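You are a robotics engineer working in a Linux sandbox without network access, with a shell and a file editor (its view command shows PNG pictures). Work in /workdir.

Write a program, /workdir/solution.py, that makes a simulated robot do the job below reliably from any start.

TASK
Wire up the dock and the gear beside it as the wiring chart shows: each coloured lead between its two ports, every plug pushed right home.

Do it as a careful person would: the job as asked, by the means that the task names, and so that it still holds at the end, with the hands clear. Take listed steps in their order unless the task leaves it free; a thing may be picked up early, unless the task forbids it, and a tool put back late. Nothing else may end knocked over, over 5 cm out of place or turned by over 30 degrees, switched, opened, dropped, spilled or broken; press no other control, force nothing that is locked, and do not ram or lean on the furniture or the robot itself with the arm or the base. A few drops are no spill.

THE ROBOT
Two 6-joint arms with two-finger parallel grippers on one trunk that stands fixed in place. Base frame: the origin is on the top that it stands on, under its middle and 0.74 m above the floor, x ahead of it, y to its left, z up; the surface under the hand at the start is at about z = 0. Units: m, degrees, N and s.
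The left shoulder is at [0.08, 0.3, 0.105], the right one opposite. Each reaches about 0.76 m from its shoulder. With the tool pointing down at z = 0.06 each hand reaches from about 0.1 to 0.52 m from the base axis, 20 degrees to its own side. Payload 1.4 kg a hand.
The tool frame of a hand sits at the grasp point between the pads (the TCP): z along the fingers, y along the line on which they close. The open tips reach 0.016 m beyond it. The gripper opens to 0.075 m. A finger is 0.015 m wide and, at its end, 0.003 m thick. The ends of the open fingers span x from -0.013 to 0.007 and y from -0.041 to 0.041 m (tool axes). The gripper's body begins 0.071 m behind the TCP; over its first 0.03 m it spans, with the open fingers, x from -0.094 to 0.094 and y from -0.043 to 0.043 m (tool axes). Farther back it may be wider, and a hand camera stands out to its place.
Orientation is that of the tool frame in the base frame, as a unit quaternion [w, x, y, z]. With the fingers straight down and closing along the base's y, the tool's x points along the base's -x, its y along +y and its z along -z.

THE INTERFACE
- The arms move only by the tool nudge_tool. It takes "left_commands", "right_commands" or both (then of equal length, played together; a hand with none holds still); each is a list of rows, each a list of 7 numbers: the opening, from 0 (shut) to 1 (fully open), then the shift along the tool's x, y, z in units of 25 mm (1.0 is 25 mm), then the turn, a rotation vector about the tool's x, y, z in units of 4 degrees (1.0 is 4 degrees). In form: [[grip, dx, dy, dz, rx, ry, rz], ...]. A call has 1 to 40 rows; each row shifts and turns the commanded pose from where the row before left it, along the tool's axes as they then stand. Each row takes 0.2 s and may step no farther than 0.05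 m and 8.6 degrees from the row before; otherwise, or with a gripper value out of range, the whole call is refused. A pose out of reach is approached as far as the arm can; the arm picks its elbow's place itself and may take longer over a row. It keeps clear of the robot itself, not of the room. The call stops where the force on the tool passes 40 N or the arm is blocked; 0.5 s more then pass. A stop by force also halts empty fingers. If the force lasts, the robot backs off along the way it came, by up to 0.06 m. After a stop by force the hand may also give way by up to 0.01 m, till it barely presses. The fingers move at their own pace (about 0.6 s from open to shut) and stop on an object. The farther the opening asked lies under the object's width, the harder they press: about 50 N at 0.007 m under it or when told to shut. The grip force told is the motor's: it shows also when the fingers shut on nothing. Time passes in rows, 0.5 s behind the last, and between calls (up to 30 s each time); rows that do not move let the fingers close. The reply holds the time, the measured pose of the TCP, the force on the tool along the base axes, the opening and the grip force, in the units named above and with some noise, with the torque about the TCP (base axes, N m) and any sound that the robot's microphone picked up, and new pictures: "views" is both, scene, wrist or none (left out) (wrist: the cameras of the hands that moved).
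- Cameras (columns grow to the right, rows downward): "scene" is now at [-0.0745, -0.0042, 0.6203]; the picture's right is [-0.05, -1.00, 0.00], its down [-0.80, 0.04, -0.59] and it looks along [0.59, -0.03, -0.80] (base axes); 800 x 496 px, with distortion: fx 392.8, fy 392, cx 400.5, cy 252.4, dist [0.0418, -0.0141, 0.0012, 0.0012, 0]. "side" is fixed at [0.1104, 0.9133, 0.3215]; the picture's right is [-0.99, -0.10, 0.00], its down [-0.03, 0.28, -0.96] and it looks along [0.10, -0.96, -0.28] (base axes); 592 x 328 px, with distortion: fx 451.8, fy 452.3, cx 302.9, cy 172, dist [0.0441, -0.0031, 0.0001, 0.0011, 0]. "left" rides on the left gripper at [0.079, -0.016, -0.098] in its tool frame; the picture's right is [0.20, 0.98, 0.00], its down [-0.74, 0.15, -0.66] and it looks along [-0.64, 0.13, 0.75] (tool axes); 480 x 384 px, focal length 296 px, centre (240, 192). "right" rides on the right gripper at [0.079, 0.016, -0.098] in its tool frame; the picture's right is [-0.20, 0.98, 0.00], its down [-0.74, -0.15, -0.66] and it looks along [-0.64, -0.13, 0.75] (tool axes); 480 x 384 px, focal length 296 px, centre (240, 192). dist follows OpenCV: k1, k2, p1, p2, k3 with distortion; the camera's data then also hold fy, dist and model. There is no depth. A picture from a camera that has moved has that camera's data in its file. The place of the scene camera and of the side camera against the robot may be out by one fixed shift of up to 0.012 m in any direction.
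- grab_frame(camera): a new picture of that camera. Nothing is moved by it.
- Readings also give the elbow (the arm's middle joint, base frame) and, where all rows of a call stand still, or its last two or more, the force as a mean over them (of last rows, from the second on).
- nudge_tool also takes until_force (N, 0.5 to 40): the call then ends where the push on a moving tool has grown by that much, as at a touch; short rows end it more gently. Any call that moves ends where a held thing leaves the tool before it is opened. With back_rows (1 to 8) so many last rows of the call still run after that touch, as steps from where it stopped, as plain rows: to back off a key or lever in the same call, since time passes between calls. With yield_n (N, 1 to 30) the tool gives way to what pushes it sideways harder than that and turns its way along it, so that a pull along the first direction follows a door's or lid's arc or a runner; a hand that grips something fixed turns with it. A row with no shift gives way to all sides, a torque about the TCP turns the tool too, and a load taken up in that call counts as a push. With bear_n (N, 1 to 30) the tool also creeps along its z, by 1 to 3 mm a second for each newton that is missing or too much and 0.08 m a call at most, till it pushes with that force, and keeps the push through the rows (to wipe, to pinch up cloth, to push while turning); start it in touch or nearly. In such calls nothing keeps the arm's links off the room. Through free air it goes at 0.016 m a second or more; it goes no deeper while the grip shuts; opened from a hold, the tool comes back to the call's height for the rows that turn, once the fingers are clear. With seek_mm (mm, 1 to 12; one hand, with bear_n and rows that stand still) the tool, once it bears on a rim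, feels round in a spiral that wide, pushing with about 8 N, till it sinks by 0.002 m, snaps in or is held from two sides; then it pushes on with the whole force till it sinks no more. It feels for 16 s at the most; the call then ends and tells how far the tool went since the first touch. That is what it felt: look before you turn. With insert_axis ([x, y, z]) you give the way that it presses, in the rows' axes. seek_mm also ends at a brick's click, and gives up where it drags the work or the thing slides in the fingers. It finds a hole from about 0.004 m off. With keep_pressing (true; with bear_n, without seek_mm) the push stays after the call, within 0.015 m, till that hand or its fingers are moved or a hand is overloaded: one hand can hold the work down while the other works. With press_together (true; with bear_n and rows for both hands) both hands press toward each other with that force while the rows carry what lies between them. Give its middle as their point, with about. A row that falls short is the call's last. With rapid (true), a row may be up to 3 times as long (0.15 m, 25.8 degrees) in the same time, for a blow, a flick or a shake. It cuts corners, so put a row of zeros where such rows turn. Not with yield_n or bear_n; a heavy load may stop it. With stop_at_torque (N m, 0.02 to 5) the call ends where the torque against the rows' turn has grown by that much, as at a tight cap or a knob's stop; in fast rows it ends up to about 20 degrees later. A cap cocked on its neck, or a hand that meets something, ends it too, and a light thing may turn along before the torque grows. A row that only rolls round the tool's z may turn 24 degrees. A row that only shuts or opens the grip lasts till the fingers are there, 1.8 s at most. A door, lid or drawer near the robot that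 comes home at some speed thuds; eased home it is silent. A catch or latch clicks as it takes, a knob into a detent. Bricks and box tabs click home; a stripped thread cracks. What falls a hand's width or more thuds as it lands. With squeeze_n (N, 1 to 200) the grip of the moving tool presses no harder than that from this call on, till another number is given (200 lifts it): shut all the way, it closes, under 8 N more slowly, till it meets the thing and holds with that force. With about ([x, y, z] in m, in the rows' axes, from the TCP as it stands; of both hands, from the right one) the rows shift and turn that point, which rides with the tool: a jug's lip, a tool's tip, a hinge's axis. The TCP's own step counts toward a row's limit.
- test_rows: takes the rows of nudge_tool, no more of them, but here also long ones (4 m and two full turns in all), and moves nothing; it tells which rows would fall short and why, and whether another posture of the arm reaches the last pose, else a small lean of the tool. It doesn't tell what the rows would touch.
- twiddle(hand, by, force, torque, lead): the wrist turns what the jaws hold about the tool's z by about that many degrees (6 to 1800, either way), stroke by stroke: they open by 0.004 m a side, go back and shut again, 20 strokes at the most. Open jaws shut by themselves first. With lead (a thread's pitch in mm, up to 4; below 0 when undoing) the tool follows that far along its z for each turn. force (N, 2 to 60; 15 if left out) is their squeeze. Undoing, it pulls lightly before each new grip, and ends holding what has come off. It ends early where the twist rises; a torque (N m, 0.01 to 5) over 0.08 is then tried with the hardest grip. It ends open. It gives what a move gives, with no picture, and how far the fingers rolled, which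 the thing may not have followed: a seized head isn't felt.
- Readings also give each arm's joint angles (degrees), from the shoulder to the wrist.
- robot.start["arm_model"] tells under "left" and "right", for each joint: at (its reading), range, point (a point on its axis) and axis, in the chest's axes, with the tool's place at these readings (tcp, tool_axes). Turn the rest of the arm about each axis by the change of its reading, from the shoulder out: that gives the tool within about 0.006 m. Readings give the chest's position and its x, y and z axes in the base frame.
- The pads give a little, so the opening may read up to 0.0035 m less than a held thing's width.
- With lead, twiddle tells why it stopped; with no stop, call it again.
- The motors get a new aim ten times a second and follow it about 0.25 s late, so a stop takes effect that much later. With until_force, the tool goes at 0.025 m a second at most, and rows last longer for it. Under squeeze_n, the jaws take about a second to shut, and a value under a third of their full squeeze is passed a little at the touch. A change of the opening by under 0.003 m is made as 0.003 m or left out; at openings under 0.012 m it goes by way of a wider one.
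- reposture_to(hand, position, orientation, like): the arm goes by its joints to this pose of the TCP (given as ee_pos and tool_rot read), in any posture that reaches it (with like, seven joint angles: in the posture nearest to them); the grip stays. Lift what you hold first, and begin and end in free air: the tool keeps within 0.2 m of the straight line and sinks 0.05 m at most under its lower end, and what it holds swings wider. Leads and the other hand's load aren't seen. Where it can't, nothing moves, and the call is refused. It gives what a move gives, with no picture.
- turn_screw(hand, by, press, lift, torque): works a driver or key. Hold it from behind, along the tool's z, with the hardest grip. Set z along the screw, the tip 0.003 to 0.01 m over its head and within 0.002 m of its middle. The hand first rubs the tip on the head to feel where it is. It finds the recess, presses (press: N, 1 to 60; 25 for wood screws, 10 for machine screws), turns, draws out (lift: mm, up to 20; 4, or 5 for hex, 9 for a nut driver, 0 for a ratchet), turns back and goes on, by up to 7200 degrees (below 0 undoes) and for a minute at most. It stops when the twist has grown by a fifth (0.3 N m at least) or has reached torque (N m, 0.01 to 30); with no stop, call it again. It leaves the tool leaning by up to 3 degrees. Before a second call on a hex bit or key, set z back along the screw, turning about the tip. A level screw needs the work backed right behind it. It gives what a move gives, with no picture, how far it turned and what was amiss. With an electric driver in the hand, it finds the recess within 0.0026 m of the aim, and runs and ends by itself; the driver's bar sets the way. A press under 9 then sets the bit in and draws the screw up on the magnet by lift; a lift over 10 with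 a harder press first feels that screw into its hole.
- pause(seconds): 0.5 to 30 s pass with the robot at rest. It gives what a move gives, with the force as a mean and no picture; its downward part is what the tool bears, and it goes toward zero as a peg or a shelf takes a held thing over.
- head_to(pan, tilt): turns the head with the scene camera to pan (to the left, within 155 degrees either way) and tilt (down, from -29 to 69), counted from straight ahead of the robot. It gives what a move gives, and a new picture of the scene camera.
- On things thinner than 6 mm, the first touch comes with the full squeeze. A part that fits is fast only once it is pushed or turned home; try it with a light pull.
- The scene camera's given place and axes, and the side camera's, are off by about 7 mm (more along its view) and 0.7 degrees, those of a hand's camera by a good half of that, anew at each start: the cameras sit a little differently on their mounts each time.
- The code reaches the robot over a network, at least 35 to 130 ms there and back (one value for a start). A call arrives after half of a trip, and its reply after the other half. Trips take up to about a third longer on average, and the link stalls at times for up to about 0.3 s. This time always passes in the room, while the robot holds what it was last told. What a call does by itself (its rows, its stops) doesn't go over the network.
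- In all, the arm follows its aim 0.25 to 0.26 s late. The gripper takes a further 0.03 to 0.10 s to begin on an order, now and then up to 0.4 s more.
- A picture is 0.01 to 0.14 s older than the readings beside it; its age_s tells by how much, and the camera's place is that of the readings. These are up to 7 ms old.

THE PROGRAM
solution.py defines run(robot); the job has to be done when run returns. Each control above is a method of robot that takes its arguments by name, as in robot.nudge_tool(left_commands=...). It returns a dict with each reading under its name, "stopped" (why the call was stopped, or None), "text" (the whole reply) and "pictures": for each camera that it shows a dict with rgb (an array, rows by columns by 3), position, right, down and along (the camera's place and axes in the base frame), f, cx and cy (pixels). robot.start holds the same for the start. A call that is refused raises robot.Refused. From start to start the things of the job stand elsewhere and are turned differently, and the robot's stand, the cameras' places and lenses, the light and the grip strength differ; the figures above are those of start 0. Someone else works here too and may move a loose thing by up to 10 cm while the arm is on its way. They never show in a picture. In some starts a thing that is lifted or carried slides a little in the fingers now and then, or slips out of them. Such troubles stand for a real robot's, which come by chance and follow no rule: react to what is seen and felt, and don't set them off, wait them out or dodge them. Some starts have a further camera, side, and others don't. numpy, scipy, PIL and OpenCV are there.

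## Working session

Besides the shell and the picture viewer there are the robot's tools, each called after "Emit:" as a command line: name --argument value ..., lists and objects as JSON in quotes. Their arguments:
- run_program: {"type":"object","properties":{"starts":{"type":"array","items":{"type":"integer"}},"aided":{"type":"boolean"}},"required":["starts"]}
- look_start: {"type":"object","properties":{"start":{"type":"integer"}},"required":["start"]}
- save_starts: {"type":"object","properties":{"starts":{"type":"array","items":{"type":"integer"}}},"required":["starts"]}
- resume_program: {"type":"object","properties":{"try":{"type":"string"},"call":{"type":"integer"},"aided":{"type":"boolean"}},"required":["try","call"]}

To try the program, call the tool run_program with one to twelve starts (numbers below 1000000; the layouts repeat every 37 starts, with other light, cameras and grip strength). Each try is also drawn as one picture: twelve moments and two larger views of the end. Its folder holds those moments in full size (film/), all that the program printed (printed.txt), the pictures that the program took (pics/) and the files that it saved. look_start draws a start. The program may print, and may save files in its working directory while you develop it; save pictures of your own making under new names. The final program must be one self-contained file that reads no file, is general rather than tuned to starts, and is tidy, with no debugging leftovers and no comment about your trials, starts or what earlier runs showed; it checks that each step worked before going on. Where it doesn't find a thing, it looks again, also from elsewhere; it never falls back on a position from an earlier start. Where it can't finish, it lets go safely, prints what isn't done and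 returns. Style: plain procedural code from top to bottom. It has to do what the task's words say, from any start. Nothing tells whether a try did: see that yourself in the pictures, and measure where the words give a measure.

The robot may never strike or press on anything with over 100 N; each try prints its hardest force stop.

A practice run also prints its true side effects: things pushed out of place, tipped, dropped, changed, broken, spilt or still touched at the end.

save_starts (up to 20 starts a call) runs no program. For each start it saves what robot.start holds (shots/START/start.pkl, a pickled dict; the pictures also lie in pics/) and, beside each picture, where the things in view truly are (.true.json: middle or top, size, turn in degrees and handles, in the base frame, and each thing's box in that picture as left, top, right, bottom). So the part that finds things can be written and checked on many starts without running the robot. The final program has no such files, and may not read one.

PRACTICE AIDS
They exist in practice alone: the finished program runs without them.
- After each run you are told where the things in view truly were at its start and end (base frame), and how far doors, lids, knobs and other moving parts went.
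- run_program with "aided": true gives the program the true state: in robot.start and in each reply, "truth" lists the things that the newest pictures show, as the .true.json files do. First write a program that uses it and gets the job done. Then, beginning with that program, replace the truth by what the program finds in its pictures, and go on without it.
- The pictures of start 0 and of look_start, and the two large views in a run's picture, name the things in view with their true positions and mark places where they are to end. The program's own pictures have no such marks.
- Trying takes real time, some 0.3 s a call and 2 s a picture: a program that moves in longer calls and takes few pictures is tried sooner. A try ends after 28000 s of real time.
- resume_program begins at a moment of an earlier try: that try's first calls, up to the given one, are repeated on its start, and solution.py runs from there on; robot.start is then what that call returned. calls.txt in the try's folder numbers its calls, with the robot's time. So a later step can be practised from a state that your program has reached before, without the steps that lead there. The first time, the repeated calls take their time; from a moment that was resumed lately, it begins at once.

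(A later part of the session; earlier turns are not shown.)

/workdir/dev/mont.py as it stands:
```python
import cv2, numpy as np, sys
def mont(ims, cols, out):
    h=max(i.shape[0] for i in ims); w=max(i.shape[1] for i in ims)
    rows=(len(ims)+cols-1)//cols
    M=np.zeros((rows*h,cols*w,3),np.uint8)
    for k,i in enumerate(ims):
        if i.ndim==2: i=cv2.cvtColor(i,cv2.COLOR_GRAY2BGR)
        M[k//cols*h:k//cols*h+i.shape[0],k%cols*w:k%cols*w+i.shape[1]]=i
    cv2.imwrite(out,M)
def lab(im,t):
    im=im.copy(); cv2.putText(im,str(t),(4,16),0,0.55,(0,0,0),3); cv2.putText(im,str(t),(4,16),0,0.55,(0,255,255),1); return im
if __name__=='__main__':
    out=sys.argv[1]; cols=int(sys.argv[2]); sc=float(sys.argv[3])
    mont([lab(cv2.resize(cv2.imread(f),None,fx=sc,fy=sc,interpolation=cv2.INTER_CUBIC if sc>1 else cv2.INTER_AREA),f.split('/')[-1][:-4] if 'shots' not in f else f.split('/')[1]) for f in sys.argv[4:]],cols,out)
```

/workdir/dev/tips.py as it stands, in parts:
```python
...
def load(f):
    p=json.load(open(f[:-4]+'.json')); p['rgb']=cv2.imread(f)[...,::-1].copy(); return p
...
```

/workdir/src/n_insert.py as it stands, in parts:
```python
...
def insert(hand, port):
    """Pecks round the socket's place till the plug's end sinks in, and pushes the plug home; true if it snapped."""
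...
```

View /workdir/v/a.png

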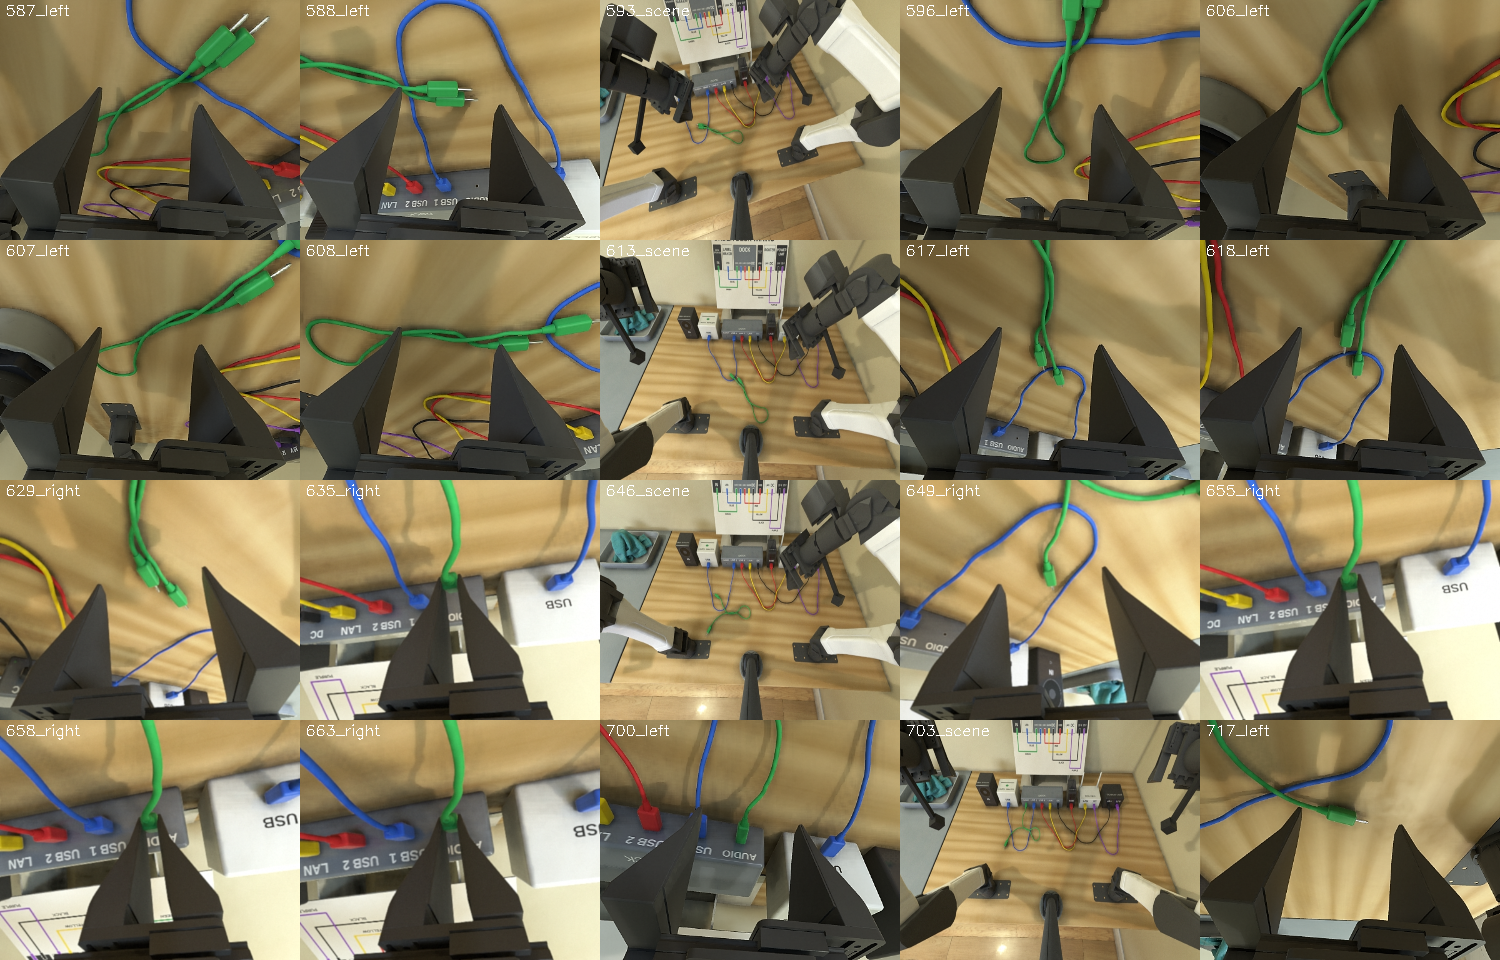

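Emit:
resume_program --try "082_start301" --call 571

```text
start 301: the program ran to its end; ended at 828 s after 0 calls; force stops 0; side effects: none; picture: runs/088_start301/film.png
truly, at the start (base frame, m): green lead middle [0.415, 0.372, 0.003]; green plug middle [0.444, 0.504, 0.006], turned -3.0 degrees; green plug middle [0.495, 0.493, 0.006], turned -3.0 degrees; blue lead middle [0.22, 0.174, 0.003]; blue plug middle [0.206, 0.32, 0.006], turned -4.0 degrees; blue plug middle [0.257, 0.308, 0.006], turned -4.0 degrees; red lead middle [0.32, -0.06, 0.004]; red plug middle [0.379, 0.07, 0.006], turned -28.0 degrees; red plug middle [0.415, 0.043, 0.006], turned -35.0 degrees; yellow lead middle [0.288, -0.014, 0.004]; yellow plug middle [0.27, 0.134, 0.007], turned -2.0 degrees; yellow plug middle [0.321, 0.123, 0.007], turned -6.0 degrees; black lead middle [0.241, -0.333, 0.003]; black plug middle [0.244, -0.186, 0.007], turned -11.0 degrees; black plug middle [0.294, -0.204, 0.007], turned -11.0 degrees; purple lead middle [0.355, -0.329, 0.003]
truly, at the end (base frame, m): green lead middle [0.145, 0.001, 0.004]; green plug middle [0.258, 0.113, 0.007], turned -40.0 degrees; green plug middle [0.237, 0.067, 0.006], turned -45.0 degrees; blue lead middle [0.327, 0.16, 0.012]; blue plug middle [0.455, 0.275, 0.03], turned -89.0 degrees; blue plug middle [0.455, 0.115, 0.03], turned -90.0 degrees; red lead middle [0.329, -0.059, 0.012]; red plug middle [0.455, 0.065, 0.03], turned -90.0 degrees; red plug middle [0.455, -0.117, 0.03], turned -90.0 degrees; yellow lead middle [0.326, -0.09, 0.014]; yellow plug middle [0.458, 0.015, 0.03], turned -90.0 degrees; yellow plug middle [0.458, -0.202, 0.03], turned -90.0 degrees; black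 lead middle [0.339, -0.193, 0.013]; black plug middle [0.456, -0.035, 0.03], turned -90.0 degrees; black plug middle [0.456, -0.346, 0.03], turned -90.0 degrees; purple lead middle [0.319, -0.327, 0.012]
time: 827.6
left_ee_pos: [0.1689, 0.0317, 0.071]
left_tool_rot: [0.088, -0.215, 0.972, 0.025]
left_contact_force: [-0.4, 2.3, 0.4]
left_mean force: [-0.59, 0.74, 0.96]
left_moment: [0.0, 0.09, -0.06]
left_width: 0.0749
left_gripper_force: 0.0
left_joint angles: [65.2, 5.4, 0.0, 110.1, 65.1, 100.4, 90.3]
left_elbow: [0.0788, 0.259, 0.368]
right_ee_pos: [0.2362, -0.347, 0.3536]
right_tool_rot: [0.432, 0.112, 0.893, -0.055]
right_contact_force: [0.2, -1.3, 1.5]
right_mean force: [-0.8, -1.59, 1.85]
right_moment: [0.03, 0.06, -0.01]
right_width: 0.0749
right_gripper_force: 0.0
right_joint angles: [-15.3, -32.2, 0.0, 80.1, 80.4, 89.3, -0.7]
right_elbow: [-0.056, -0.268, 0.328]
left joints allow a turn about the tool's z of: [220.0, -20.0]
chest position: [0.0001, -0.0001, 0.105]
chest axes: [[1.0, 0.0, 0.0], [0.0, 1.0, 0.0], [0.0, 0.0, 1.0]]
head pan, tilt: [0.4, 60.0]
```

Emit:
resume_program --try "082_start301" --call 560

```text
start 301: the program ran to its end; ended at 805 s after 0 calls; force stops 0; side effects: none; picture: runs/089_start301/film.png
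truly, at the start (base frame, m): green lead middle [0.415, 0.372, 0.003]; green plug middle [0.444, 0.504, 0.006], turned -3.0 degrees; green plug middle [0.495, 0.493, 0.006], turned -3.0 degrees; blue lead middle [0.22, 0.174, 0.003]; blue plug middle [0.206, 0.32, 0.006], turned -4.0 degrees; blue plug middle [0.257, 0.308, 0.006], turned -4.0 degrees; red lead middle [0.32, -0.06, 0.004]; red plug middle [0.379, 0.07, 0.006], turned -28.0 degrees; red plug middle [0.415, 0.043, 0.006], turned -35.0 degrees; yellow lead middle [0.288, -0.014, 0.004]; yellow plug middle [0.27, 0.134, 0.007], turned -2.0 degrees; yellow plug middle [0.321, 0.123, 0.007], turned -6.0 degrees; black lead middle [0.241, -0.333, 0.003]; black plug middle [0.244, -0.186, 0.007], turned -11.0 degrees; black plug middle [0.294, -0.204, 0.007], turned -11.0 degrees; purple lead middle [0.355, -0.329, 0.003]
truly, at the end (base frame, m): green lead middle [0.145, 0.001, 0.004]; green plug middle [0.258, 0.113, 0.007], turned -40.0 degrees; green plug middle [0.237, 0.067, 0.006], turned -45.0 degrees; blue lead middle [0.327, 0.16, 0.012]; blue plug middle [0.455, 0.275, 0.03], turned -89.0 degrees; blue plug middle [0.455, 0.115, 0.03], turned -90.0 degrees; red lead middle [0.329, -0.059, 0.012]; red plug middle [0.455, 0.065, 0.03], turned -90.0 degrees; red plug middle [0.455, -0.117, 0.03], turned -90.0 degrees; yellow lead middle [0.326, -0.09, 0.014]; yellow plug middle [0.458, 0.015, 0.03], turned -90.0 degrees; yellow plug middle [0.458, -0.202, 0.03], turned -90.0 degrees; black lead middle [0.339, -0.193, 0.013]; black plug middle [0.456, -0.035, 0.03], turned -90.0 degrees; black plug middle [0.456, -0.346, 0.03], turned -90.0 degrees; purple lead middle [0.319, -0.327, 0.012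]
time: 804.8
left_ee_pos: [0.1615, -0.0063, 0.052]
left_tool_rot: [0.044, 0.882, 0.464, -0.071]
left_contact_force: [-1.0, 3.7, -1.1]
left_mean force: [-1.03, 2.92, -0.58]
left_moment: [-0.04, 0.02, -0.04]
left_width: 0.0749
left_gripper_force: 0.0
left_joint angles: [74.1, 12.9, 0.0, 105.9, 54.6, 83.2, -50.1]
left_elbow: [0.0818, 0.224, 0.362]
right_ee_pos: [0.2385, -0.3478, 0.3555]
right_tool_rot: [0.435, 0.114, 0.892, -0.058]
right_contact_force: [1.1, 0.6, -0.5]
right_mean force: [0.15, 0.33, -0.2]
right_moment: [0.01, -0.02, -0.05]
right_width: 0.0749
right_gripper_force: 0.0
right_joint angles: [-14.8, -31.8, 0.0, 79.8, 80.1, 90.1, -0.2]
right_elbow: [-0.055, -0.27, 0.329]
left joints allow a turn about the tool's z of: [60.0, -180.0]
chest position: [0.0001, -0.0001, 0.105]
chest axes: [[1.0, 0.0, 0.0], [0.0, 1.0, 0.0], [0.0, 0.0, 1.0]]
head pan, tilt: [-14.5, 60.1]
```

```bash
cd /workdir; python3 - <<'E'
import sys; sys.path.insert(0,'dev')
from rl import *
np.set_printoptions(precision=1,suppress=True,linewidth=200)
R=[]
for d in sorted(glob.glob('runs/083_*')+glob.glob('runs/07[014]_*')):
    if not os.path.exists(d+'/log.pkl'): continue
    L=pickle.load(open(d+'/log.pkl','rb'))['log']
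    for i in range(2,len(L)-3):
        for h in ('left','right'):
            f0,f1=[-L[j][h+'_contact_force'][0] for j in (i-1,i)]
            lag=[np.degrees(np.abs(np.radians(L[j][h+'_joint angles'])[[0,1,3,4,5,6]]-L[j]['aim'][h]).max()) for j in (i-1,i,i+1,i+2)]
            if f0>24 and not L[i]['stopped'] and not L[i-1]['stopped']: R.append((f0,f1,L[i]['time']-L[i-1]['time'],*lag))
R=np.array(R); bad=(R[:,6]>24)&(R[:,1]<14)&(R[:,2]>1.3)
print(len(R)); print('bad',R[bad]); ok=R[~bad]
print('slow',ok[ok[:,2]>1.3]); ok=ok[ok[:,4]>10]
print('low',ok[np.argsort(ok[:,1])[:12]]); print(np.percentile(R[:,0],[50,90,99,100]))
E
```

```text
710
bad [[ 30.9  -9.2   1.5  22.1  15.6  19.9  27.7]
 [ 34.9  -2.7   1.6  22.3  16.5  18.5  28. ]
 [ 36.1  -6.7   1.8  22.6  16.3  21.   29.4]
 [ 35.9 -10.5   1.6  22.9  16.1  21.4  31.3]
 [ 33.7  -0.9   1.5  22.3  16.3  20.8  28.6]]
slow [[25.4  1.7  1.3 10.1  3.2  1.   0.8]
 [24.2 -3.6  2.2 10.8  0.7  0.4  0.3]]
low [[36.3 12.1  0.9 21.6 14.7  4.7  1.7]
 [34.8 13.6  0.8 15.  10.2  3.3  1. ]
 [35.5 14.   1.  20.2 13.6  3.7  0.6]
 [32.6 15.9  0.7 20.5 13.7  3.6  0.7]
 [35.1 16.4  0.8 20.8 13.9  3.9  1.2]
 [30.2 16.5  0.9 17.3 11.1  2.4  1.4]
 [33.7 16.9  0.8 19.9 13.3  3.5  0.6]
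 [36.7 17.5  0.8 15.3 10.   3.   1.1]
 [31.5 17.6  0.8 18.9 12.4  3.8  1.2]
 [36.6 17.8  0.8 20.  13.6  4.5  1.6]
 [24.4 18.2  1.1 15.2 10.2  4.   1.3]
 [33.  18.4  0.9 20.9 14.1  3.6  1.1]]
[29.8 35.3 37.8 39.1]
```

Emit:
resume_program --try "082_start301" --call 583

```text
start 301: the program ran to its end; ended at 851 s after 0 calls; force stops 0; side effects: none; picture: runs/090_start301/film.png
truly, at the start (base frame, m): green lead middle [0.415, 0.372, 0.003]; green plug middle [0.444, 0.504, 0.006], turned -3.0 degrees; green plug middle [0.495, 0.493, 0.006], turned -3.0 degrees; blue lead middle [0.22, 0.174, 0.003]; blue plug middle [0.206, 0.32, 0.006], turned -4.0 degrees; blue plug middle [0.257, 0.308, 0.006], turned -4.0 degrees; red lead middle [0.32, -0.06, 0.004]; red plug middle [0.379, 0.07, 0.006], turned -28.0 degrees; red plug middle [0.415, 0.043, 0.006], turned -35.0 degrees; yellow lead middle [0.288, -0.014, 0.004]; yellow plug middle [0.27, 0.134, 0.007], turned -2.0 degrees; yellow plug middle [0.321, 0.123, 0.007], turned -6.0 degrees; black lead middle [0.241, -0.333, 0.003]; black plug middle [0.244, -0.186, 0.007], turned -11.0 degrees; black plug middle [0.294, -0.204, 0.007], turned -11.0 degrees; purple lead middle [0.355, -0.329, 0.003]
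truly, at the end (base frame, m): green lead middle [0.103, -0.059, 0.004]; green plug middle [0.2, 0.06, 0.006], turned -21.0 degrees; green plug middle [0.192, 0.015, 0.006], turned -29.0 degrees; blue lead middle [0.32, 0.187, 0.012]; blue plug middle [0.455, 0.275, 0.03], turned -89.0 degrees; blue plug middle [0.455, 0.115, 0.03], turned -90.0 degrees; red lead middle [0.329, -0.059, 0.012]; red plug middle [0.455, 0.065, 0.03], turned -90.0 degrees; red plug middle [0.455, -0.117, 0.03], turned -90.0 degrees; yellow lead middle [0.326, -0.09, 0.014]; yellow plug middle [0.458, 0.015, 0.03], turned -90.0 degrees; yellow plug middle [0.458, -0.202, 0.03], turned -90.0 degrees; black lead middle [0.339, -0.193, 0.013]; black plug middle [0.456, -0.035, 0.03], turned -90.0 degrees; black plug middle [0.456, -0.346, 0.03], turned -90.0 degrees; purple lead middle [0.319, -0.327, 0.012]
time: 851.2
left_ee_pos: [0.2393, 0.3472, 0.3554]
left_tool_rot: [0.439, -0.119, 0.889, 0.057]
left_contact_force: [0.9, -1.0, -0.8]
left_mean force: [0.57, -1.18, -0.43]
left_moment: [-0.07, -0.05, 0.01]
left_width: 0.0746
left_gripper_force: 0.0
left_joint angles: [-14.6, -32.2, 0.0, 80.3, 79.4, 90.3, 0.6]
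left_elbow: [-0.0572, 0.27, 0.328]
right_ee_pos: [0.1677, 0.0146, 0.0564]
right_tool_rot: [0.104, -0.397, 0.911, 0.05]
right_contact_force: [1.1, 0.7, 1.7]
right_mean force: [-0.38, 0.23, 1.7]
right_moment: [-0.02, 0.04, -0.01]
right_width: 0.0749
right_gripper_force: 0.0
right_joint angles: [70.6, 12.3, 0.0, 105.8, 49.5, 94.8, 23.0]
right_elbow: [0.085, -0.228, 0.363]
right joints allow a turn about the tool's z of: [90.0, -150.0]
chest position: [0.0001, -0.0001, 0.105]
chest axes: [[1.0, 0.0, 0.0], [0.0, 1.0, 0.0], [0.0, 0.0, 1.0]]
head pan, tilt: [0.4, 60.0]
```

Emit:
resume_program --try "082_start301" --call 595

```text
start 301: the program ran to its end; ended at 872 s after 0 calls; force stops 1, the hardest at 176 N; side effects: none; picture: runs/091_start301/film.png
truly, at the start (base frame, m): green lead middle [0.415, 0.372, 0.003]; green plug middle [0.444, 0.504, 0.006], turned -3.0 degrees; green plug middle [0.495, 0.493, 0.006], turned -3.0 degrees; blue lead middle [0.22, 0.174, 0.003]; blue plug middle [0.206, 0.32, 0.006], turned -4.0 degrees; blue plug middle [0.257, 0.308, 0.006], turned -4.0 degrees; red lead middle [0.32, -0.06, 0.004]; red plug middle [0.379, 0.07, 0.006], turned -28.0 degrees; red plug middle [0.415, 0.043, 0.006], turned -35.0 degrees; yellow lead middle [0.288, -0.014, 0.004]; yellow plug middle [0.27, 0.134, 0.007], turned -2.0 degrees; yellow plug middle [0.321, 0.123, 0.007], turned -6.0 degrees; black lead middle [0.241, -0.333, 0.003]; black plug middle [0.244, -0.186, 0.007], turned -11.0 degrees; black plug middle [0.294, -0.204, 0.007], turned -11.0 degrees; purple lead middle [0.355, -0.329, 0.003]
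truly, at the end (base frame, m): green lead middle [0.215, 0.105, 0.007]; green plug middle [0.133, 0.218, 0.006], turned 66.0 degrees; green plug middle [0.295, 0.205, 0.006], turned -33.0 degrees; blue lead middle [0.32, 0.187, 0.012]; blue plug middle [0.455, 0.275, 0.03], turned -89.0 degrees; blue plug middle [0.455, 0.115, 0.03], turned -90.0 degrees; red lead middle [0.329, -0.059, 0.012]; red plug middle [0.455, 0.065, 0.03], turned -90.0 degrees; red plug middle [0.455, -0.117, 0.03], turned -90.0 degrees; yellow lead middle [0.326, -0.09, 0.014]; yellow plug middle [0.458, 0.015, 0.03], turned -90.0 degrees; yellow plug middle [0.458, -0.202, 0.03], turned -90.0 degrees; black lead middle [0.339, -0.193, 0.013]; black plug middle [0.456, -0.035, 0.03], turned -90.0 degrees; black plug middle [0.456, -0.346, 0.03], turned -90.0 degrees; purple lead middle [0.319, -0.327, 0.012]
time: 872.1
left_ee_pos: [0.0096, 0.5832, 0.1611]
left_tool_rot: [-0.031, 0.769, -0.638, -0.03]
left_contact_force: [0.2, 0.3, 1.3]
left_moment: [-0.04, -0.07, 0.06]
left_width: 0.0746
left_gripper_force: 0.2
left_joint angles: [-100.4, 9.0, 0.0, 85.9, 80.1, 89.6, 0.3]
left_elbow: [0.0491, 0.361, 0.366]
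right_ee_pos: [0.2923, 0.1794, 0.0612]
right_tool_rot: [0.343, 0.009, 0.939, 0.027]
right_contact_force: [-1.4, -4.5, -1.3]
right_moment: [0.08, -0.01, -0.01]
right_width: 0.0278
right_gripper_force: 0.1
right_joint angles: [71.3, 49.8, 0.0, 51.4, 60.8, 126.6, 66.4]
right_elbow: [0.131, -0.09, 0.2751]
left joints allow a turn about the tool's z of: [120.0, -120.0]
chest position: [0.0001, -0.0001, 0.105]
chest axes: [[1.0, 0.0, 0.0], [0.0, 1.0, 0.0], [0.0, 0.0, 1.0]]
head pan, tilt: [0.4, 60.0]
stops so far: 1, the hardest at 176 N
```

Emit:
resume_program --try "082_start301" --call 589

```text
start 301: the program ran to its end; ended at 862 s after 0 calls; force stops 1, the hardest at 176 N; side effects: ow green lead b is still touched; picture: runs/092_start301/film.png
truly, at the start (base frame, m): green lead middle [0.415, 0.372, 0.003]; green plug middle [0.444, 0.504, 0.006], turned -3.0 degrees; green plug middle [0.495, 0.493, 0.006], turned -3.0 degrees; blue lead middle [0.22, 0.174, 0.003]; blue plug middle [0.206, 0.32, 0.006], turned -4.0 degrees; blue plug middle [0.257, 0.308, 0.006], turned -4.0 degrees; red lead middle [0.32, -0.06, 0.004]; red plug middle [0.379, 0.07, 0.006], turned -28.0 degrees; red plug middle [0.415, 0.043, 0.006], turned -35.0 degrees; yellow lead middle [0.288, -0.014, 0.004]; yellow plug middle [0.27, 0.134, 0.007], turned -2.0 degrees; yellow plug middle [0.321, 0.123, 0.007], turned -6.0 degrees; black lead middle [0.241, -0.333, 0.003]; black plug middle [0.244, -0.186, 0.007], turned -11.0 degrees; black plug middle [0.294, -0.204, 0.007], turned -11.0 degrees; purple lead middle [0.355, -0.329, 0.003]
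truly, at the end (base frame, m): green lead middle [0.265, 0.134, 0.022]; green plug middle [0.139, 0.178, 0.007], turned 117.0 degrees; green plug middle [0.382, 0.164, 0.038], turned -89.0 degrees; blue lead middle [0.32, 0.187, 0.012]; blue plug middle [0.455, 0.275, 0.03], turned -89.0 degrees; blue plug middle [0.455, 0.115, 0.03], turned -90.0 degrees; red lead middle [0.329, -0.059, 0.012]; red plug middle [0.455, 0.065, 0.03], turned -90.0 degrees; red plug middle [0.455, -0.117, 0.03], turned -90.0 degrees; yellow lead middle [0.326, -0.09, 0.014]; yellow plug middle [0.458, 0.015, 0.03], turned -90.0 degrees; yellow plug middle [0.458, -0.202, 0.03], turned -90.0 degrees; black lead middle [0.339, -0.193, 0.013]; black plug middle [0.456, -0.035, 0.03], turned -90.0 degrees; black plug middle [0.456, -0.346, 0.03], turned -90.0 degrees; purple lead middle [0.319, -0.327, 0.012]
time: 862.4
left_ee_pos: [0.2393, 0.347, 0.3554]
left_tool_rot: [0.439, -0.119, 0.889, 0.056]
left_contact_force: [0.5, -0.1, 0.1]
left_mean force: [0.24, -0.5, 0.46]
left_moment: [-0.05, 0.02, -0.01]
left_width: 0.0746
left_gripper_force: 0.0
left_joint angles: [-14.5, -32.2, 0.0, 80.3, 79.4, 90.3, 0.6]
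left_elbow: [-0.0572, 0.27, 0.329]
right_ee_pos: [0.3619, 0.1767, 0.0637]
right_tool_rot: [0.333, 0.009, 0.943, 0.024]
right_contact_force: [-3.5, -9.6, -2.3]
right_mean force: [-3.1, -6.63, -1.25]
right_moment: [0.07, 0.02, 0.0]
right_width: 0.0108
right_gripper_force: 57.2
right_joint angles: [63.7, 60.1, 0.0, 31.6, 66.4, 123.0, 58.2]
right_elbow: [0.17, -0.077, 0.237]
right joints allow a turn about the tool's z of: [50.0, -10.0]
chest position: [0.0001, -0.0001, 0.105]
chest axes: [[1.0, 0.0, 0.0], [0.0, 1.0, 0.0], [0.0, 0.0, 1.0]]
head pan, tilt: [0.4, 60.0]
stops so far: 1, the hardest at 176 N
```

Emit:
resume_program --try "082_start301" --call 592

```text
start 301: the program ran to its end; ended at 866 s after 0 calls; force stops 0; side effects: ow green lead b is still touched; picture: runs/093_start301/film.png
truly, at the start (base frame, m): green lead middle [0.415, 0.372, 0.003]; green plug middle [0.444, 0.504, 0.006], turned -3.0 degrees; green plug middle [0.495, 0.493, 0.006], turned -3.0 degrees; blue lead middle [0.22, 0.174, 0.003]; blue plug middle [0.206, 0.32, 0.006], turned -4.0 degrees; blue plug middle [0.257, 0.308, 0.006], turned -4.0 degrees; red lead middle [0.32, -0.06, 0.004]; red plug middle [0.379, 0.07, 0.006], turned -28.0 degrees; red plug middle [0.415, 0.043, 0.006], turned -35.0 degrees; yellow lead middle [0.288, -0.014, 0.004]; yellow plug middle [0.27, 0.134, 0.007], turned -2.0 degrees; yellow plug middle [0.321, 0.123, 0.007], turned -6.0 degrees; black lead middle [0.241, -0.333, 0.003]; black plug middle [0.244, -0.186, 0.007], turned -11.0 degrees; black plug middle [0.294, -0.204, 0.007], turned -11.0 degrees; purple lead middle [0.355, -0.329, 0.003]
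truly, at the end (base frame, m): green lead middle [0.221, 0.115, 0.008]; green plug middle [0.124, 0.217, 0.006], turned 78.0 degrees; green plug middle [0.311, 0.162, 0.008], turned -89.0 degrees; blue lead middle [0.32, 0.187, 0.012]; blue plug middle [0.455, 0.275, 0.03], turned -89.0 degrees; blue plug middle [0.455, 0.115, 0.03], turned -90.0 degrees; red lead middle [0.329, -0.059, 0.012]; red plug middle [0.455, 0.065, 0.03], turned -90.0 degrees; red plug middle [0.455, -0.117, 0.03], turned -90.0 degrees; yellow lead middle [0.326, -0.09, 0.014]; yellow plug middle [0.458, 0.015, 0.03], turned -90.0 degrees; yellow plug middle [0.458, -0.202, 0.03], turned -90.0 degrees; black lead middle [0.339, -0.193, 0.013]; black plug middle [0.456, -0.035, 0.03], turned -90.0 degrees; black plug middle [0.456, -0.346, 0.03], turned -90.0 degrees; purple lead middle [0.319, -0.327, 0.012]
time: 866.3
left_ee_pos: [0.2393, 0.347, 0.3554]
left_tool_rot: [0.439, -0.119, 0.889, 0.056]
left_contact_force: [0.5, 0.0, 0.0]
left_moment: [-0.01, -0.01, 0.01]
left_width: 0.0746
left_gripper_force: 0.2
left_joint angles: [-14.5, -32.2, 0.0, 80.3, 79.4, 90.3, 0.6]
left_elbow: [-0.0569, 0.27, 0.329]
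right_ee_pos: [0.2894, 0.1758, 0.0334]
right_tool_rot: [0.34, 0.005, 0.94, 0.02]
right_contact_force: [0.3, 7.6, 5.1]
right_moment: [-0.06, 0.05, 0.04]
right_width: 0.0108
right_gripper_force: 56.6
right_joint angles: [71.5, 49.8, 0.0, 57.4, 55.9, 126.6, 66.5]
right_elbow: [0.13, -0.09, 0.2751]
right joints allow a turn about the tool's z of: [50.0, -190.0]
chest position: [0.0001, -0.0001, 0.105]
chest axes: [[1.0, 0.0, 0.0], [0.0, 1.0, 0.0], [0.0, 0.0, 1.0]]
head pan, tilt: [0.4, 60.0]
stops so far: 1, the hardest at 176 N
```

Emit:
resume_program --try "082_start301" --call 586

```text
start 301: the program ran to its end; ended at 857 s after 0 calls; force stops 0; side effects: none; picture: runs/094_start301/film.png
truly, at the start (base frame, m): green lead middle [0.415, 0.372, 0.003]; green plug middle [0.444, 0.504, 0.006], turned -3.0 degrees; green plug middle [0.495, 0.493, 0.006], turned -3.0 degrees; blue lead middle [0.22, 0.174, 0.003]; blue plug middle [0.206, 0.32, 0.006], turned -4.0 degrees; blue plug middle [0.257, 0.308, 0.006], turned -4.0 degrees; red lead middle [0.32, -0.06, 0.004]; red plug middle [0.379, 0.07, 0.006], turned -28.0 degrees; red plug middle [0.415, 0.043, 0.006], turned -35.0 degrees; yellow lead middle [0.288, -0.014, 0.004]; yellow plug middle [0.27, 0.134, 0.007], turned -2.0 degrees; yellow plug middle [0.321, 0.123, 0.007], turned -6.0 degrees; black lead middle [0.241, -0.333, 0.003]; black plug middle [0.244, -0.186, 0.007], turned -11.0 degrees; black plug middle [0.294, -0.204, 0.007], turned -11.0 degrees; purple lead middle [0.355, -0.329, 0.003]
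truly, at the end (base frame, m): green lead middle [0.103, -0.059, 0.004]; green plug middle [0.2, 0.06, 0.006], turned -21.0 degrees; green plug middle [0.192, 0.015, 0.006], turned -29.0 degrees; blue lead middle [0.32, 0.187, 0.012]; blue plug middle [0.455, 0.275, 0.03], turned -89.0 degrees; blue plug middle [0.455, 0.115, 0.03], turned -90.0 degrees; red lead middle [0.329, -0.059, 0.012]; red plug middle [0.455, 0.065, 0.03], turned -90.0 degrees; red plug middle [0.455, -0.117, 0.03], turned -90.0 degrees; yellow lead middle [0.326, -0.09, 0.014]; yellow plug middle [0.458, 0.015, 0.03], turned -90.0 degrees; yellow plug middle [0.458, -0.202, 0.03], turned -90.0 degrees; black lead middle [0.339, -0.193, 0.013]; black plug middle [0.456, -0.035, 0.03], turned -90.0 degrees; black plug middle [0.456, -0.346, 0.03], turned -90.0 degrees; purple lead middle [0.319, -0.327, 0.012]
time: 856.6
left_ee_pos: [0.2392, 0.3472, 0.3554]
left_tool_rot: [0.438, -0.12, 0.889, 0.057]
left_contact_force: [0.7, -0.4, -0.6]
left_moment: [-0.03, -0.07, 0.03]
left_width: 0.0746
left_gripper_force: 0.2
left_joint angles: [-14.6, -32.2, 0.0, 80.3, 79.4, 90.4, 0.6]
left_elbow: [-0.0569, 0.27, 0.329]
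right_ee_pos: [0.175, 0.0134, 0.0311]
right_tool_rot: [0.337, -0.52, 0.749, 0.236]
right_contact_force: [-0.4, -0.4, 3.5]
right_moment: [-0.05, 0.05, -0.07]
right_width: 0.0235
right_gripper_force: 0.1
right_joint angles: [69.8, -9.9, 0.0, 147.9, -6.5, 90.1, 0.2]
right_elbow: [0.051, -0.324, 0.3651]
right joints allow a turn about the tool's z of: [120.0, -120.0]
chest position: [0.0001, -0.0001, 0.105]
chest axes: [[1.0, 0.0, 0.0], [0.0, 1.0, 0.0], [0.0, 0.0, 1.0]]
head pan, tilt: [0.4, 60.0]
```

Emit:
resume_program --try "082_start301" --call 587

```text
start 301: the program ran to its end; ended at 858 s after 0 calls; force stops 1, the hardest at 176 N; side effects: ow green lead b is still touched; picture: runs/095_start301/film.png
truly, at the start (base frame, m): green lead middle [0.415, 0.372, 0.003]; green plug middle [0.444, 0.504, 0.006], turned -3.0 degrees; green plug middle [0.495, 0.493, 0.006], turned -3.0 degrees; blue lead middle [0.22, 0.174, 0.003]; blue plug middle [0.206, 0.32, 0.006], turned -4.0 degrees; blue plug middle [0.257, 0.308, 0.006], turned -4.0 degrees; red lead middle [0.32, -0.06, 0.004]; red plug middle [0.379, 0.07, 0.006], turned -28.0 degrees; red plug middle [0.415, 0.043, 0.006], turned -35.0 degrees; yellow lead middle [0.288, -0.014, 0.004]; yellow plug middle [0.27, 0.134, 0.007], turned -2.0 degrees; yellow plug middle [0.321, 0.123, 0.007], turned -6.0 degrees; black lead middle [0.241, -0.333, 0.003]; black plug middle [0.244, -0.186, 0.007], turned -11.0 degrees; black plug middle [0.294, -0.204, 0.007], turned -11.0 degrees; purple lead middle [0.355, -0.329, 0.003]
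truly, at the end (base frame, m): green lead middle [0.071, -0.06, 0.008]; green plug middle [-0.006, 0.062, 0.006], turned 70.0 degrees; green plug middle [0.153, 0.024, 0.007], turned -14.0 degrees; blue lead middle [0.32, 0.187, 0.012]; blue plug middle [0.455, 0.275, 0.03], turned -89.0 degrees; blue plug middle [0.455, 0.115, 0.03], turned -90.0 degrees; red lead middle [0.329, -0.059, 0.012]; red plug middle [0.455, 0.065, 0.03], turned -90.0 degrees; red plug middle [0.455, -0.117, 0.03], turned -90.0 degrees; yellow lead middle [0.326, -0.09, 0.014]; yellow plug middle [0.458, 0.015, 0.03], turned -90.0 degrees; yellow plug middle [0.458, -0.202, 0.03], turned -90.0 degrees; black lead middle [0.339, -0.193, 0.013]; black plug middle [0.456, -0.035, 0.03], turned -90.0 degrees; black plug middle [0.456, -0.346, 0.03], turned -90.0 degrees; purple lead middle [0.319, -0.327, 0.012]
time: 858.1
left_ee_pos: [0.2394, 0.347, 0.3554]
left_tool_rot: [0.439, -0.119, 0.889, 0.056]
left_contact_force: [0.5, -0.1, 0.1]
left_mean force: [0.45, -0.77, -0.21]
left_moment: [-0.05, 0.02, -0.01]
left_width: 0.0746
left_gripper_force: 0.0
left_joint angles: [-14.5, -32.2, 0.0, 80.3, 79.4, 90.3, 0.6]
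left_elbow: [-0.0572, 0.27, 0.329]
right_ee_pos: [0.1431, 0.0209, 0.0306]
right_tool_rot: [0.284, -0.537, 0.735, 0.301]
right_contact_force: [2.6, 4.1, -0.3]
right_mean force: [1.25, 2.01, 2.79]
right_moment: [0.08, -0.13, -0.08]
right_width: 0.0108
right_gripper_force: 57.2
right_joint angles: [70.6, -9.9, 0.0, 148.2, -6.6, 80.9, 2.4]
right_elbow: [0.052, -0.324, 0.365]
right joints allow a turn about the tool's z of: [120.0, -90.0]
chest position: [0.0001, -0.0001, 0.105]
chest axes: [[1.0, 0.0, 0.0], [0.0, 1.0, 0.0], [0.0, 0.0, 1.0]]
head pan, tilt: [0.4, 60.0]
heard: thud
stops so far: 1, the hardest at 176 N
stopped in row 4 (right hand): the force on the tool passed its limit at 176 N (the readings are from after the stop); the commanded pose is now the measured one
```

```bash
cd /workdir; cat > solution.py <<'E'
def run(robot):
    robot.grab_frame(camera='right')
    robot.grab_frame(camera='scene')
E
python3 - <<'E'
import cv2,numpy as np,glob
a=cv2.imread('runs/094_start301/film.png')[600:]; b=cv2.imread('runs/095_start301/film.png')[600:]
c=cv2.resize(cv2.imread('runs/082_start301/pics/629_right.png'),None,fx=1.04,fy=1.04); c=np.pad(c,((0,400-c.shape[0]),(0,0),(0,0)))
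cv2.imwrite('v/a.png',np.vstack([np.hstack([a,c]),np.hstack([b,c*0])]))
E
cat src/j_find.py | sed -n '/^def crowding/,/^def rolled_pose/p' | head -70
```

```text
def crowding(plug):
    """The area, in square millimetres, of cords and other plugs that lie where the fingers come down beside the plug."""
    view, P, size = plug['view'], plug['P'], plug_size(plug['colour'])
    points = apply(P, [(x, side * (size[1] / 2 + y), .003 - size[2] / 2) for x in np.arange(-.028, -.006, .001)
                       for y in np.arange(.001, .009, .001) for side in (1, -1)])
    body, relief, scale = plug_distances(view['pic'], view['C'], P, size, project(view['pic'], view['C'], points))
    outside = np.minimum(body, relief) > .002 * scale + 1
    others = covered(view, points, [colour for colour in COLOURS if colour not in (plug['colour'], 'black')])
    return int((np.maximum(others, covered(view, points, [plug['colour'], 'black']) * outside) > .65).sum())


def read_chart(pic, C):
    """The two ports of each colour, from the twelve wires that leave the chart's drawing of the devices; None if they aren't clearly seen."""
    ys, readings = np.arange(.21, -.31, -.001), []
    for z in np.arange(.175, .235, .003):
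        pixels = project(pic, C, np.c_[np.full(len(ys), .19 + .3 * (z - .1)), ys, np.full(len(ys), z)])
        line = cv2.blur(cv2.remap(pic['rgb'], np.float32(pixels)[None], None, cv2.INTER_LINEAR).astype(np.float32), (3, 1))
        ink = 1 - line[0] / (cv2.morphologyEx(line, cv2.MORPH_CLOSE, np.ones((1, 19)))[0] + 1)
        depth = ink.max(1)
        wires = np.flatnonzero((depth == cv2.dilate(depth[None], np.ones((1, 15)))[0]) & (depth > .22))
        wires = wires[(np.diff(wires, prepend=3) > 7) & (wires < len(ys) - 10)]
        for first in range(len(wires) - len(PORTS) + 1):
            unlike = cdist(ink[wires[first:first + len(PORTS)]], np.repeat(INKS, 2, 0), 'cosine')
            ports, ends = linear_sum_assignment(unlike)
            pairs = np.sort(np.argsort(ends).reshape(-1, 2)).tolist()
            if unlike[ports, ends].max() < .04 and all(PORTS[a][2] == PORTS[b][2] for a, b in pairs):
                readings.append(pairs)
    best = max(readings, key=readings.count, default=None)
    return dict(zip(COLOURS, best)) if readings.count(best) >= max(3, .7 * len(readings)) else None
```

View /workdir/v/a.png

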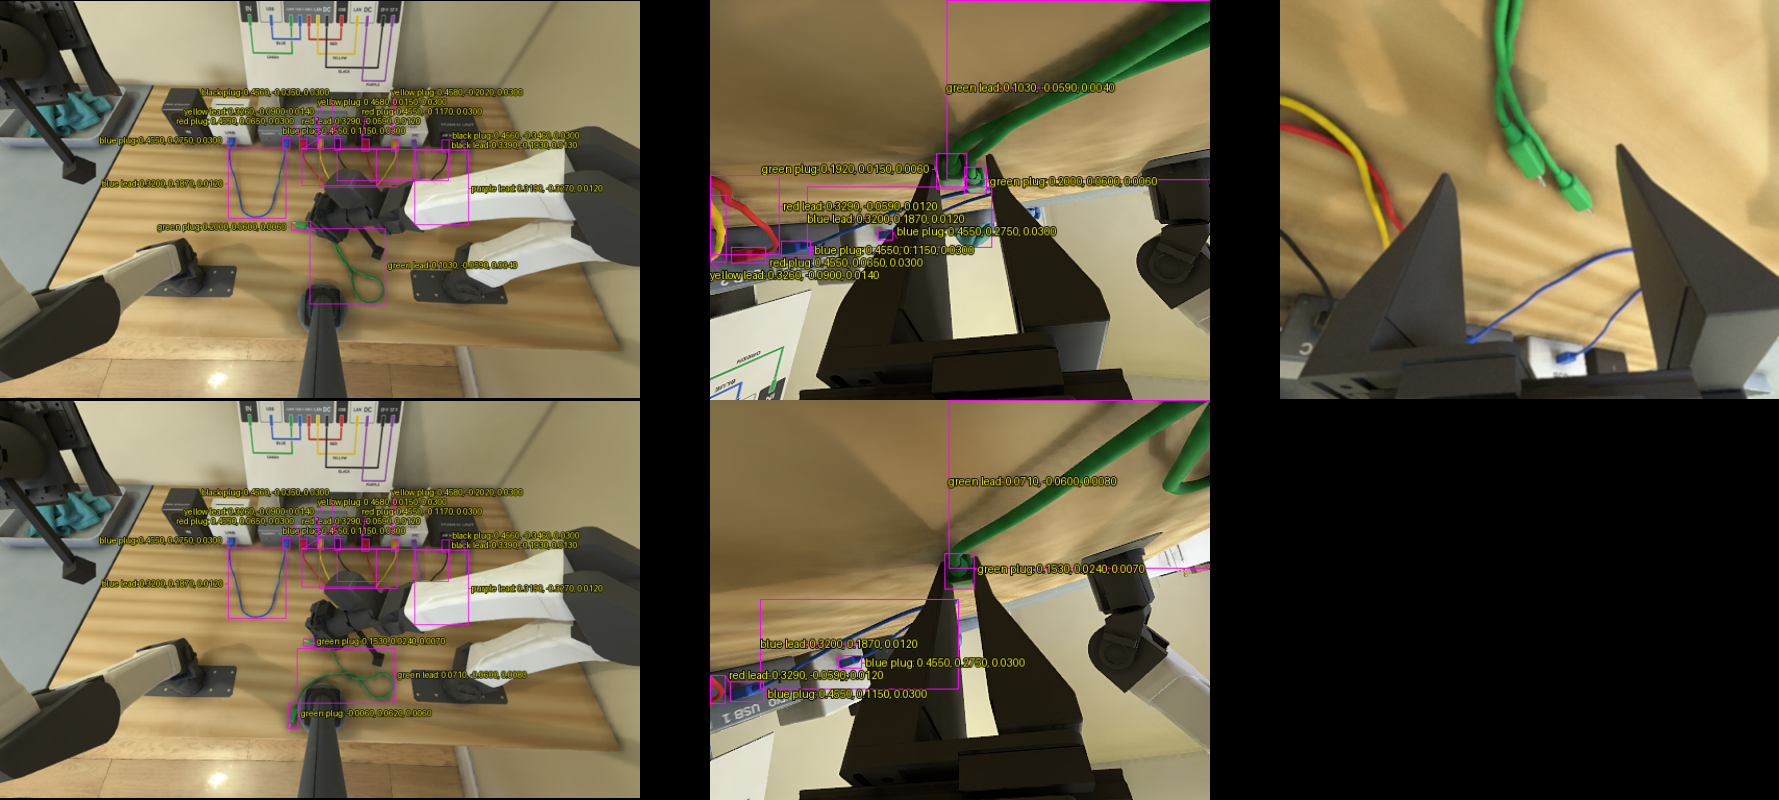

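```bash
cd /workdir; cat > solution.py <<'E'
def run(robot):
    def go(n, **k):
        r = robot.nudge_tool(right_commands=[[0., 0, 0, 0, 0, 0, 0]] * n, views='none', **k)
        print(k, r['time'], r['right_ee_pos'], r['right_width'], r['right_gripper_force'], r['right_contact_force'], r['stopped'], 'thud' in r['text'])
    go(5)
E
```

```text
(no output)
```

Emit:
resume_program --try "082_start301" --call 586

```text
start 301: the program ran to its end; ended at 858 s after 1 calls; force stops 1, the hardest at 176 N; side effects: ow green lead b is still touched; picture: runs/096_start301/film.png
truly, at the start (base frame, m): green lead middle [0.415, 0.372, 0.003]; green plug middle [0.444, 0.504, 0.006], turned -3.0 degrees; green plug middle [0.495, 0.493, 0.006], turned -3.0 degrees; blue lead middle [0.22, 0.174, 0.003]; blue plug middle [0.206, 0.32, 0.006], turned -4.0 degrees; blue plug middle [0.257, 0.308, 0.006], turned -4.0 degrees; red lead middle [0.32, -0.06, 0.004]; red plug middle [0.379, 0.07, 0.006], turned -28.0 degrees; red plug middle [0.415, 0.043, 0.006], turned -35.0 degrees; yellow lead middle [0.288, -0.014, 0.004]; yellow plug middle [0.27, 0.134, 0.007], turned -2.0 degrees; yellow plug middle [0.321, 0.123, 0.007], turned -6.0 degrees; black lead middle [0.241, -0.333, 0.003]; black plug middle [0.244, -0.186, 0.007], turned -11.0 degrees; black plug middle [0.294, -0.204, 0.007], turned -11.0 degrees; purple lead middle [0.355, -0.329, 0.003]
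truly, at the end (base frame, m): green lead middle [0.071, -0.06, 0.008]; green plug middle [-0.006, 0.062, 0.006], turned 70.0 degrees; green plug middle [0.153, 0.024, 0.007], turned -14.0 degrees; blue lead middle [0.32, 0.187, 0.012]; blue plug middle [0.455, 0.275, 0.03], turned -89.0 degrees; blue plug middle [0.455, 0.115, 0.03], turned -90.0 degrees; red lead middle [0.329, -0.059, 0.012]; red plug middle [0.455, 0.065, 0.03], turned -90.0 degrees; red plug middle [0.455, -0.117, 0.03], turned -90.0 degrees; yellow lead middle [0.326, -0.09, 0.014]; yellow plug middle [0.458, 0.015, 0.03], turned -90.0 degrees; yellow plug middle [0.458, -0.202, 0.03], turned -90.0 degrees; black lead middle [0.339, -0.193, 0.013]; black plug middle [0.456, -0.035, 0.03], turned -90.0 degrees; black plug middle [0.456, -0.346, 0.03], turned -90.0 degrees; purple lead middle [0.319, -0.327, 0.012]
{} 858.1 [0.1431, 0.021, 0.0307] 0.0108 57.2 [1.3, 4.2, 0.3] stopped in row 4 (right hand): the force on the tool passed its limit at 176 N (the readings are from after the stop); the commanded pose is now the measured one True
```

```bash
cd /workdir; sed -i 's/^    go(5)/    go(5, squeeze_n=12); go(3); go(3, squeeze_n=25); go(3, squeeze_n=200)/' solution.py
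```

```text
(no output)
```

Emit:
resume_program --try "082_start301" --call 586

```text
start 301: the program ran to its end; ended at 867 s after 4 calls; force stops 0; side effects: ow green lead b is still touched; ow green lead is still touched; ow green lead a does not stay where it was left; picture: runs/097_start301/film.png
truly, at the start (base frame, m): green lead middle [0.415, 0.372, 0.003]; green plug middle [0.444, 0.504, 0.006], turned -3.0 degrees; green plug middle [0.495, 0.493, 0.006], turned -3.0 degrees; blue lead middle [0.22, 0.174, 0.003]; blue plug middle [0.206, 0.32, 0.006], turned -4.0 degrees; blue plug middle [0.257, 0.308, 0.006], turned -4.0 degrees; red lead middle [0.32, -0.06, 0.004]; red plug middle [0.379, 0.07, 0.006], turned -28.0 degrees; red plug middle [0.415, 0.043, 0.006], turned -35.0 degrees; yellow lead middle [0.288, -0.014, 0.004]; yellow plug middle [0.27, 0.134, 0.007], turned -2.0 degrees; yellow plug middle [0.321, 0.123, 0.007], turned -6.0 degrees; black lead middle [0.241, -0.333, 0.003]; black plug middle [0.244, -0.186, 0.007], turned -11.0 degrees; black plug middle [0.294, -0.204, 0.007], turned -11.0 degrees; purple lead middle [0.355, -0.329, 0.003]
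truly, at the end (base frame, m): green lead middle [0.109, -0.056, 0.004]; green plug middle [0.171, 0.064, 0.007], turned 15.0 degrees; green plug middle [0.193, 0.028, 0.007], turned -20.0 degrees; blue lead middle [0.32, 0.187, 0.012]; blue plug middle [0.455, 0.275, 0.03], turned -89.0 degrees; blue plug middle [0.455, 0.115, 0.03], turned -90.0 degrees; red lead middle [0.329, -0.059, 0.012]; red plug middle [0.455, 0.065, 0.03], turned -90.0 degrees; red plug middle [0.455, -0.117, 0.03], turned -90.0 degrees; yellow lead middle [0.326, -0.09, 0.014]; yellow plug middle [0.458, 0.015, 0.03], turned -90.0 degrees; yellow plug middle [0.458, -0.202, 0.03], turned -90.0 degrees; black lead middle [0.339, -0.193, 0.013]; black plug middle [0.456, -0.035, 0.03], turned -90.0 degrees; black plug middle [0.456, -0.346, 0.03], turned -90.0 degrees; purple lead middle [0.319, -0.327, 0.012]
{'squeeze_n': 12} 863.0 [0.1753, 0.0129, 0.03] 0.0134 8.5 [0.1, 2.8, -0.2] None False
{} 864.3 [0.1753, 0.0129, 0.03] 0.0134 7.9 [-0.1, 2.4, 0.6] None False
{'squeeze_n': 25} 865.6 [0.1764, 0.0142, 0.0316] 0.0113 21.7 [1.0, 3.2, 0.1] None False
{'squeeze_n': 200} 866.8 [0.1764, 0.0141, 0.0315] 0.0108 57.3 [0.9, 2.3, -0.1] None False
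```

```bash
cd /workdir; grep -h " take \|take_in_two" runs/083_*/dbg.txt runs/071_*/dbg.txt | grep -oE "\-> [0-9.]+|-> None" | sort | uniq -c | awk '{printf "%s:%s ",$3,$1}'; echo; grep -n "PLUGS = " -A2 src/*.py | head -4; grep -n "squeeze\|, 0, hold" src/[a-w]_*.py
```

```text
0.0000:5 0.0014:2 0.0016:4 0.0018:2 0.0019:2 0.0020:1 0.0022:2 0.0023:1 0.0024:1 0.0028:1 0.0035:1 0.0047:1 0.0049:2 0.0050:1 0.0053:2 0.0054:2 0.0105:1 0.0106:7 0.0107:5 0.0108:19 0.0109:11 0.0110:17 0.0111:5 0.0113:1 0.0115:8 0.0116:5 0.0117:13 0.0118:23 0.0119:18 0.0120:23 0.0121:4 0.0122:5 0.0134:1 0.0136:1 0.0147:1 0.0148:6 0.0149:8 0.0150:25 0.0151:2 0.0152:3 0.0166:8 0.0167:9 0.0168:46 0.0169:14 0.0170:11 0.0171:7 0.0172:4 0.0174:1 0.0176:2 0.0177:1 0.0184:1 None:2 
src/h_plug.py:6:PLUGS = {  # the body's length, width and height, and the length of the tip
src/h_plug.py-7-    'audio': (.028, .012, .012, .014), 'usb': (.028, .018, .012, .009), 'lan': (.028, .016, .014, .013), 'dc': (.028, .013, .013, .010)}
src/h_plug.py-8-COLOURS = ('green', 'blue', 'red', 'yellow', 'black', 'purple')
src/m_take.py:64:    follow(hand, [], 0, hold=5)
src/n_insert.py:141:    follow(hand, [], 0, hold=4)
```

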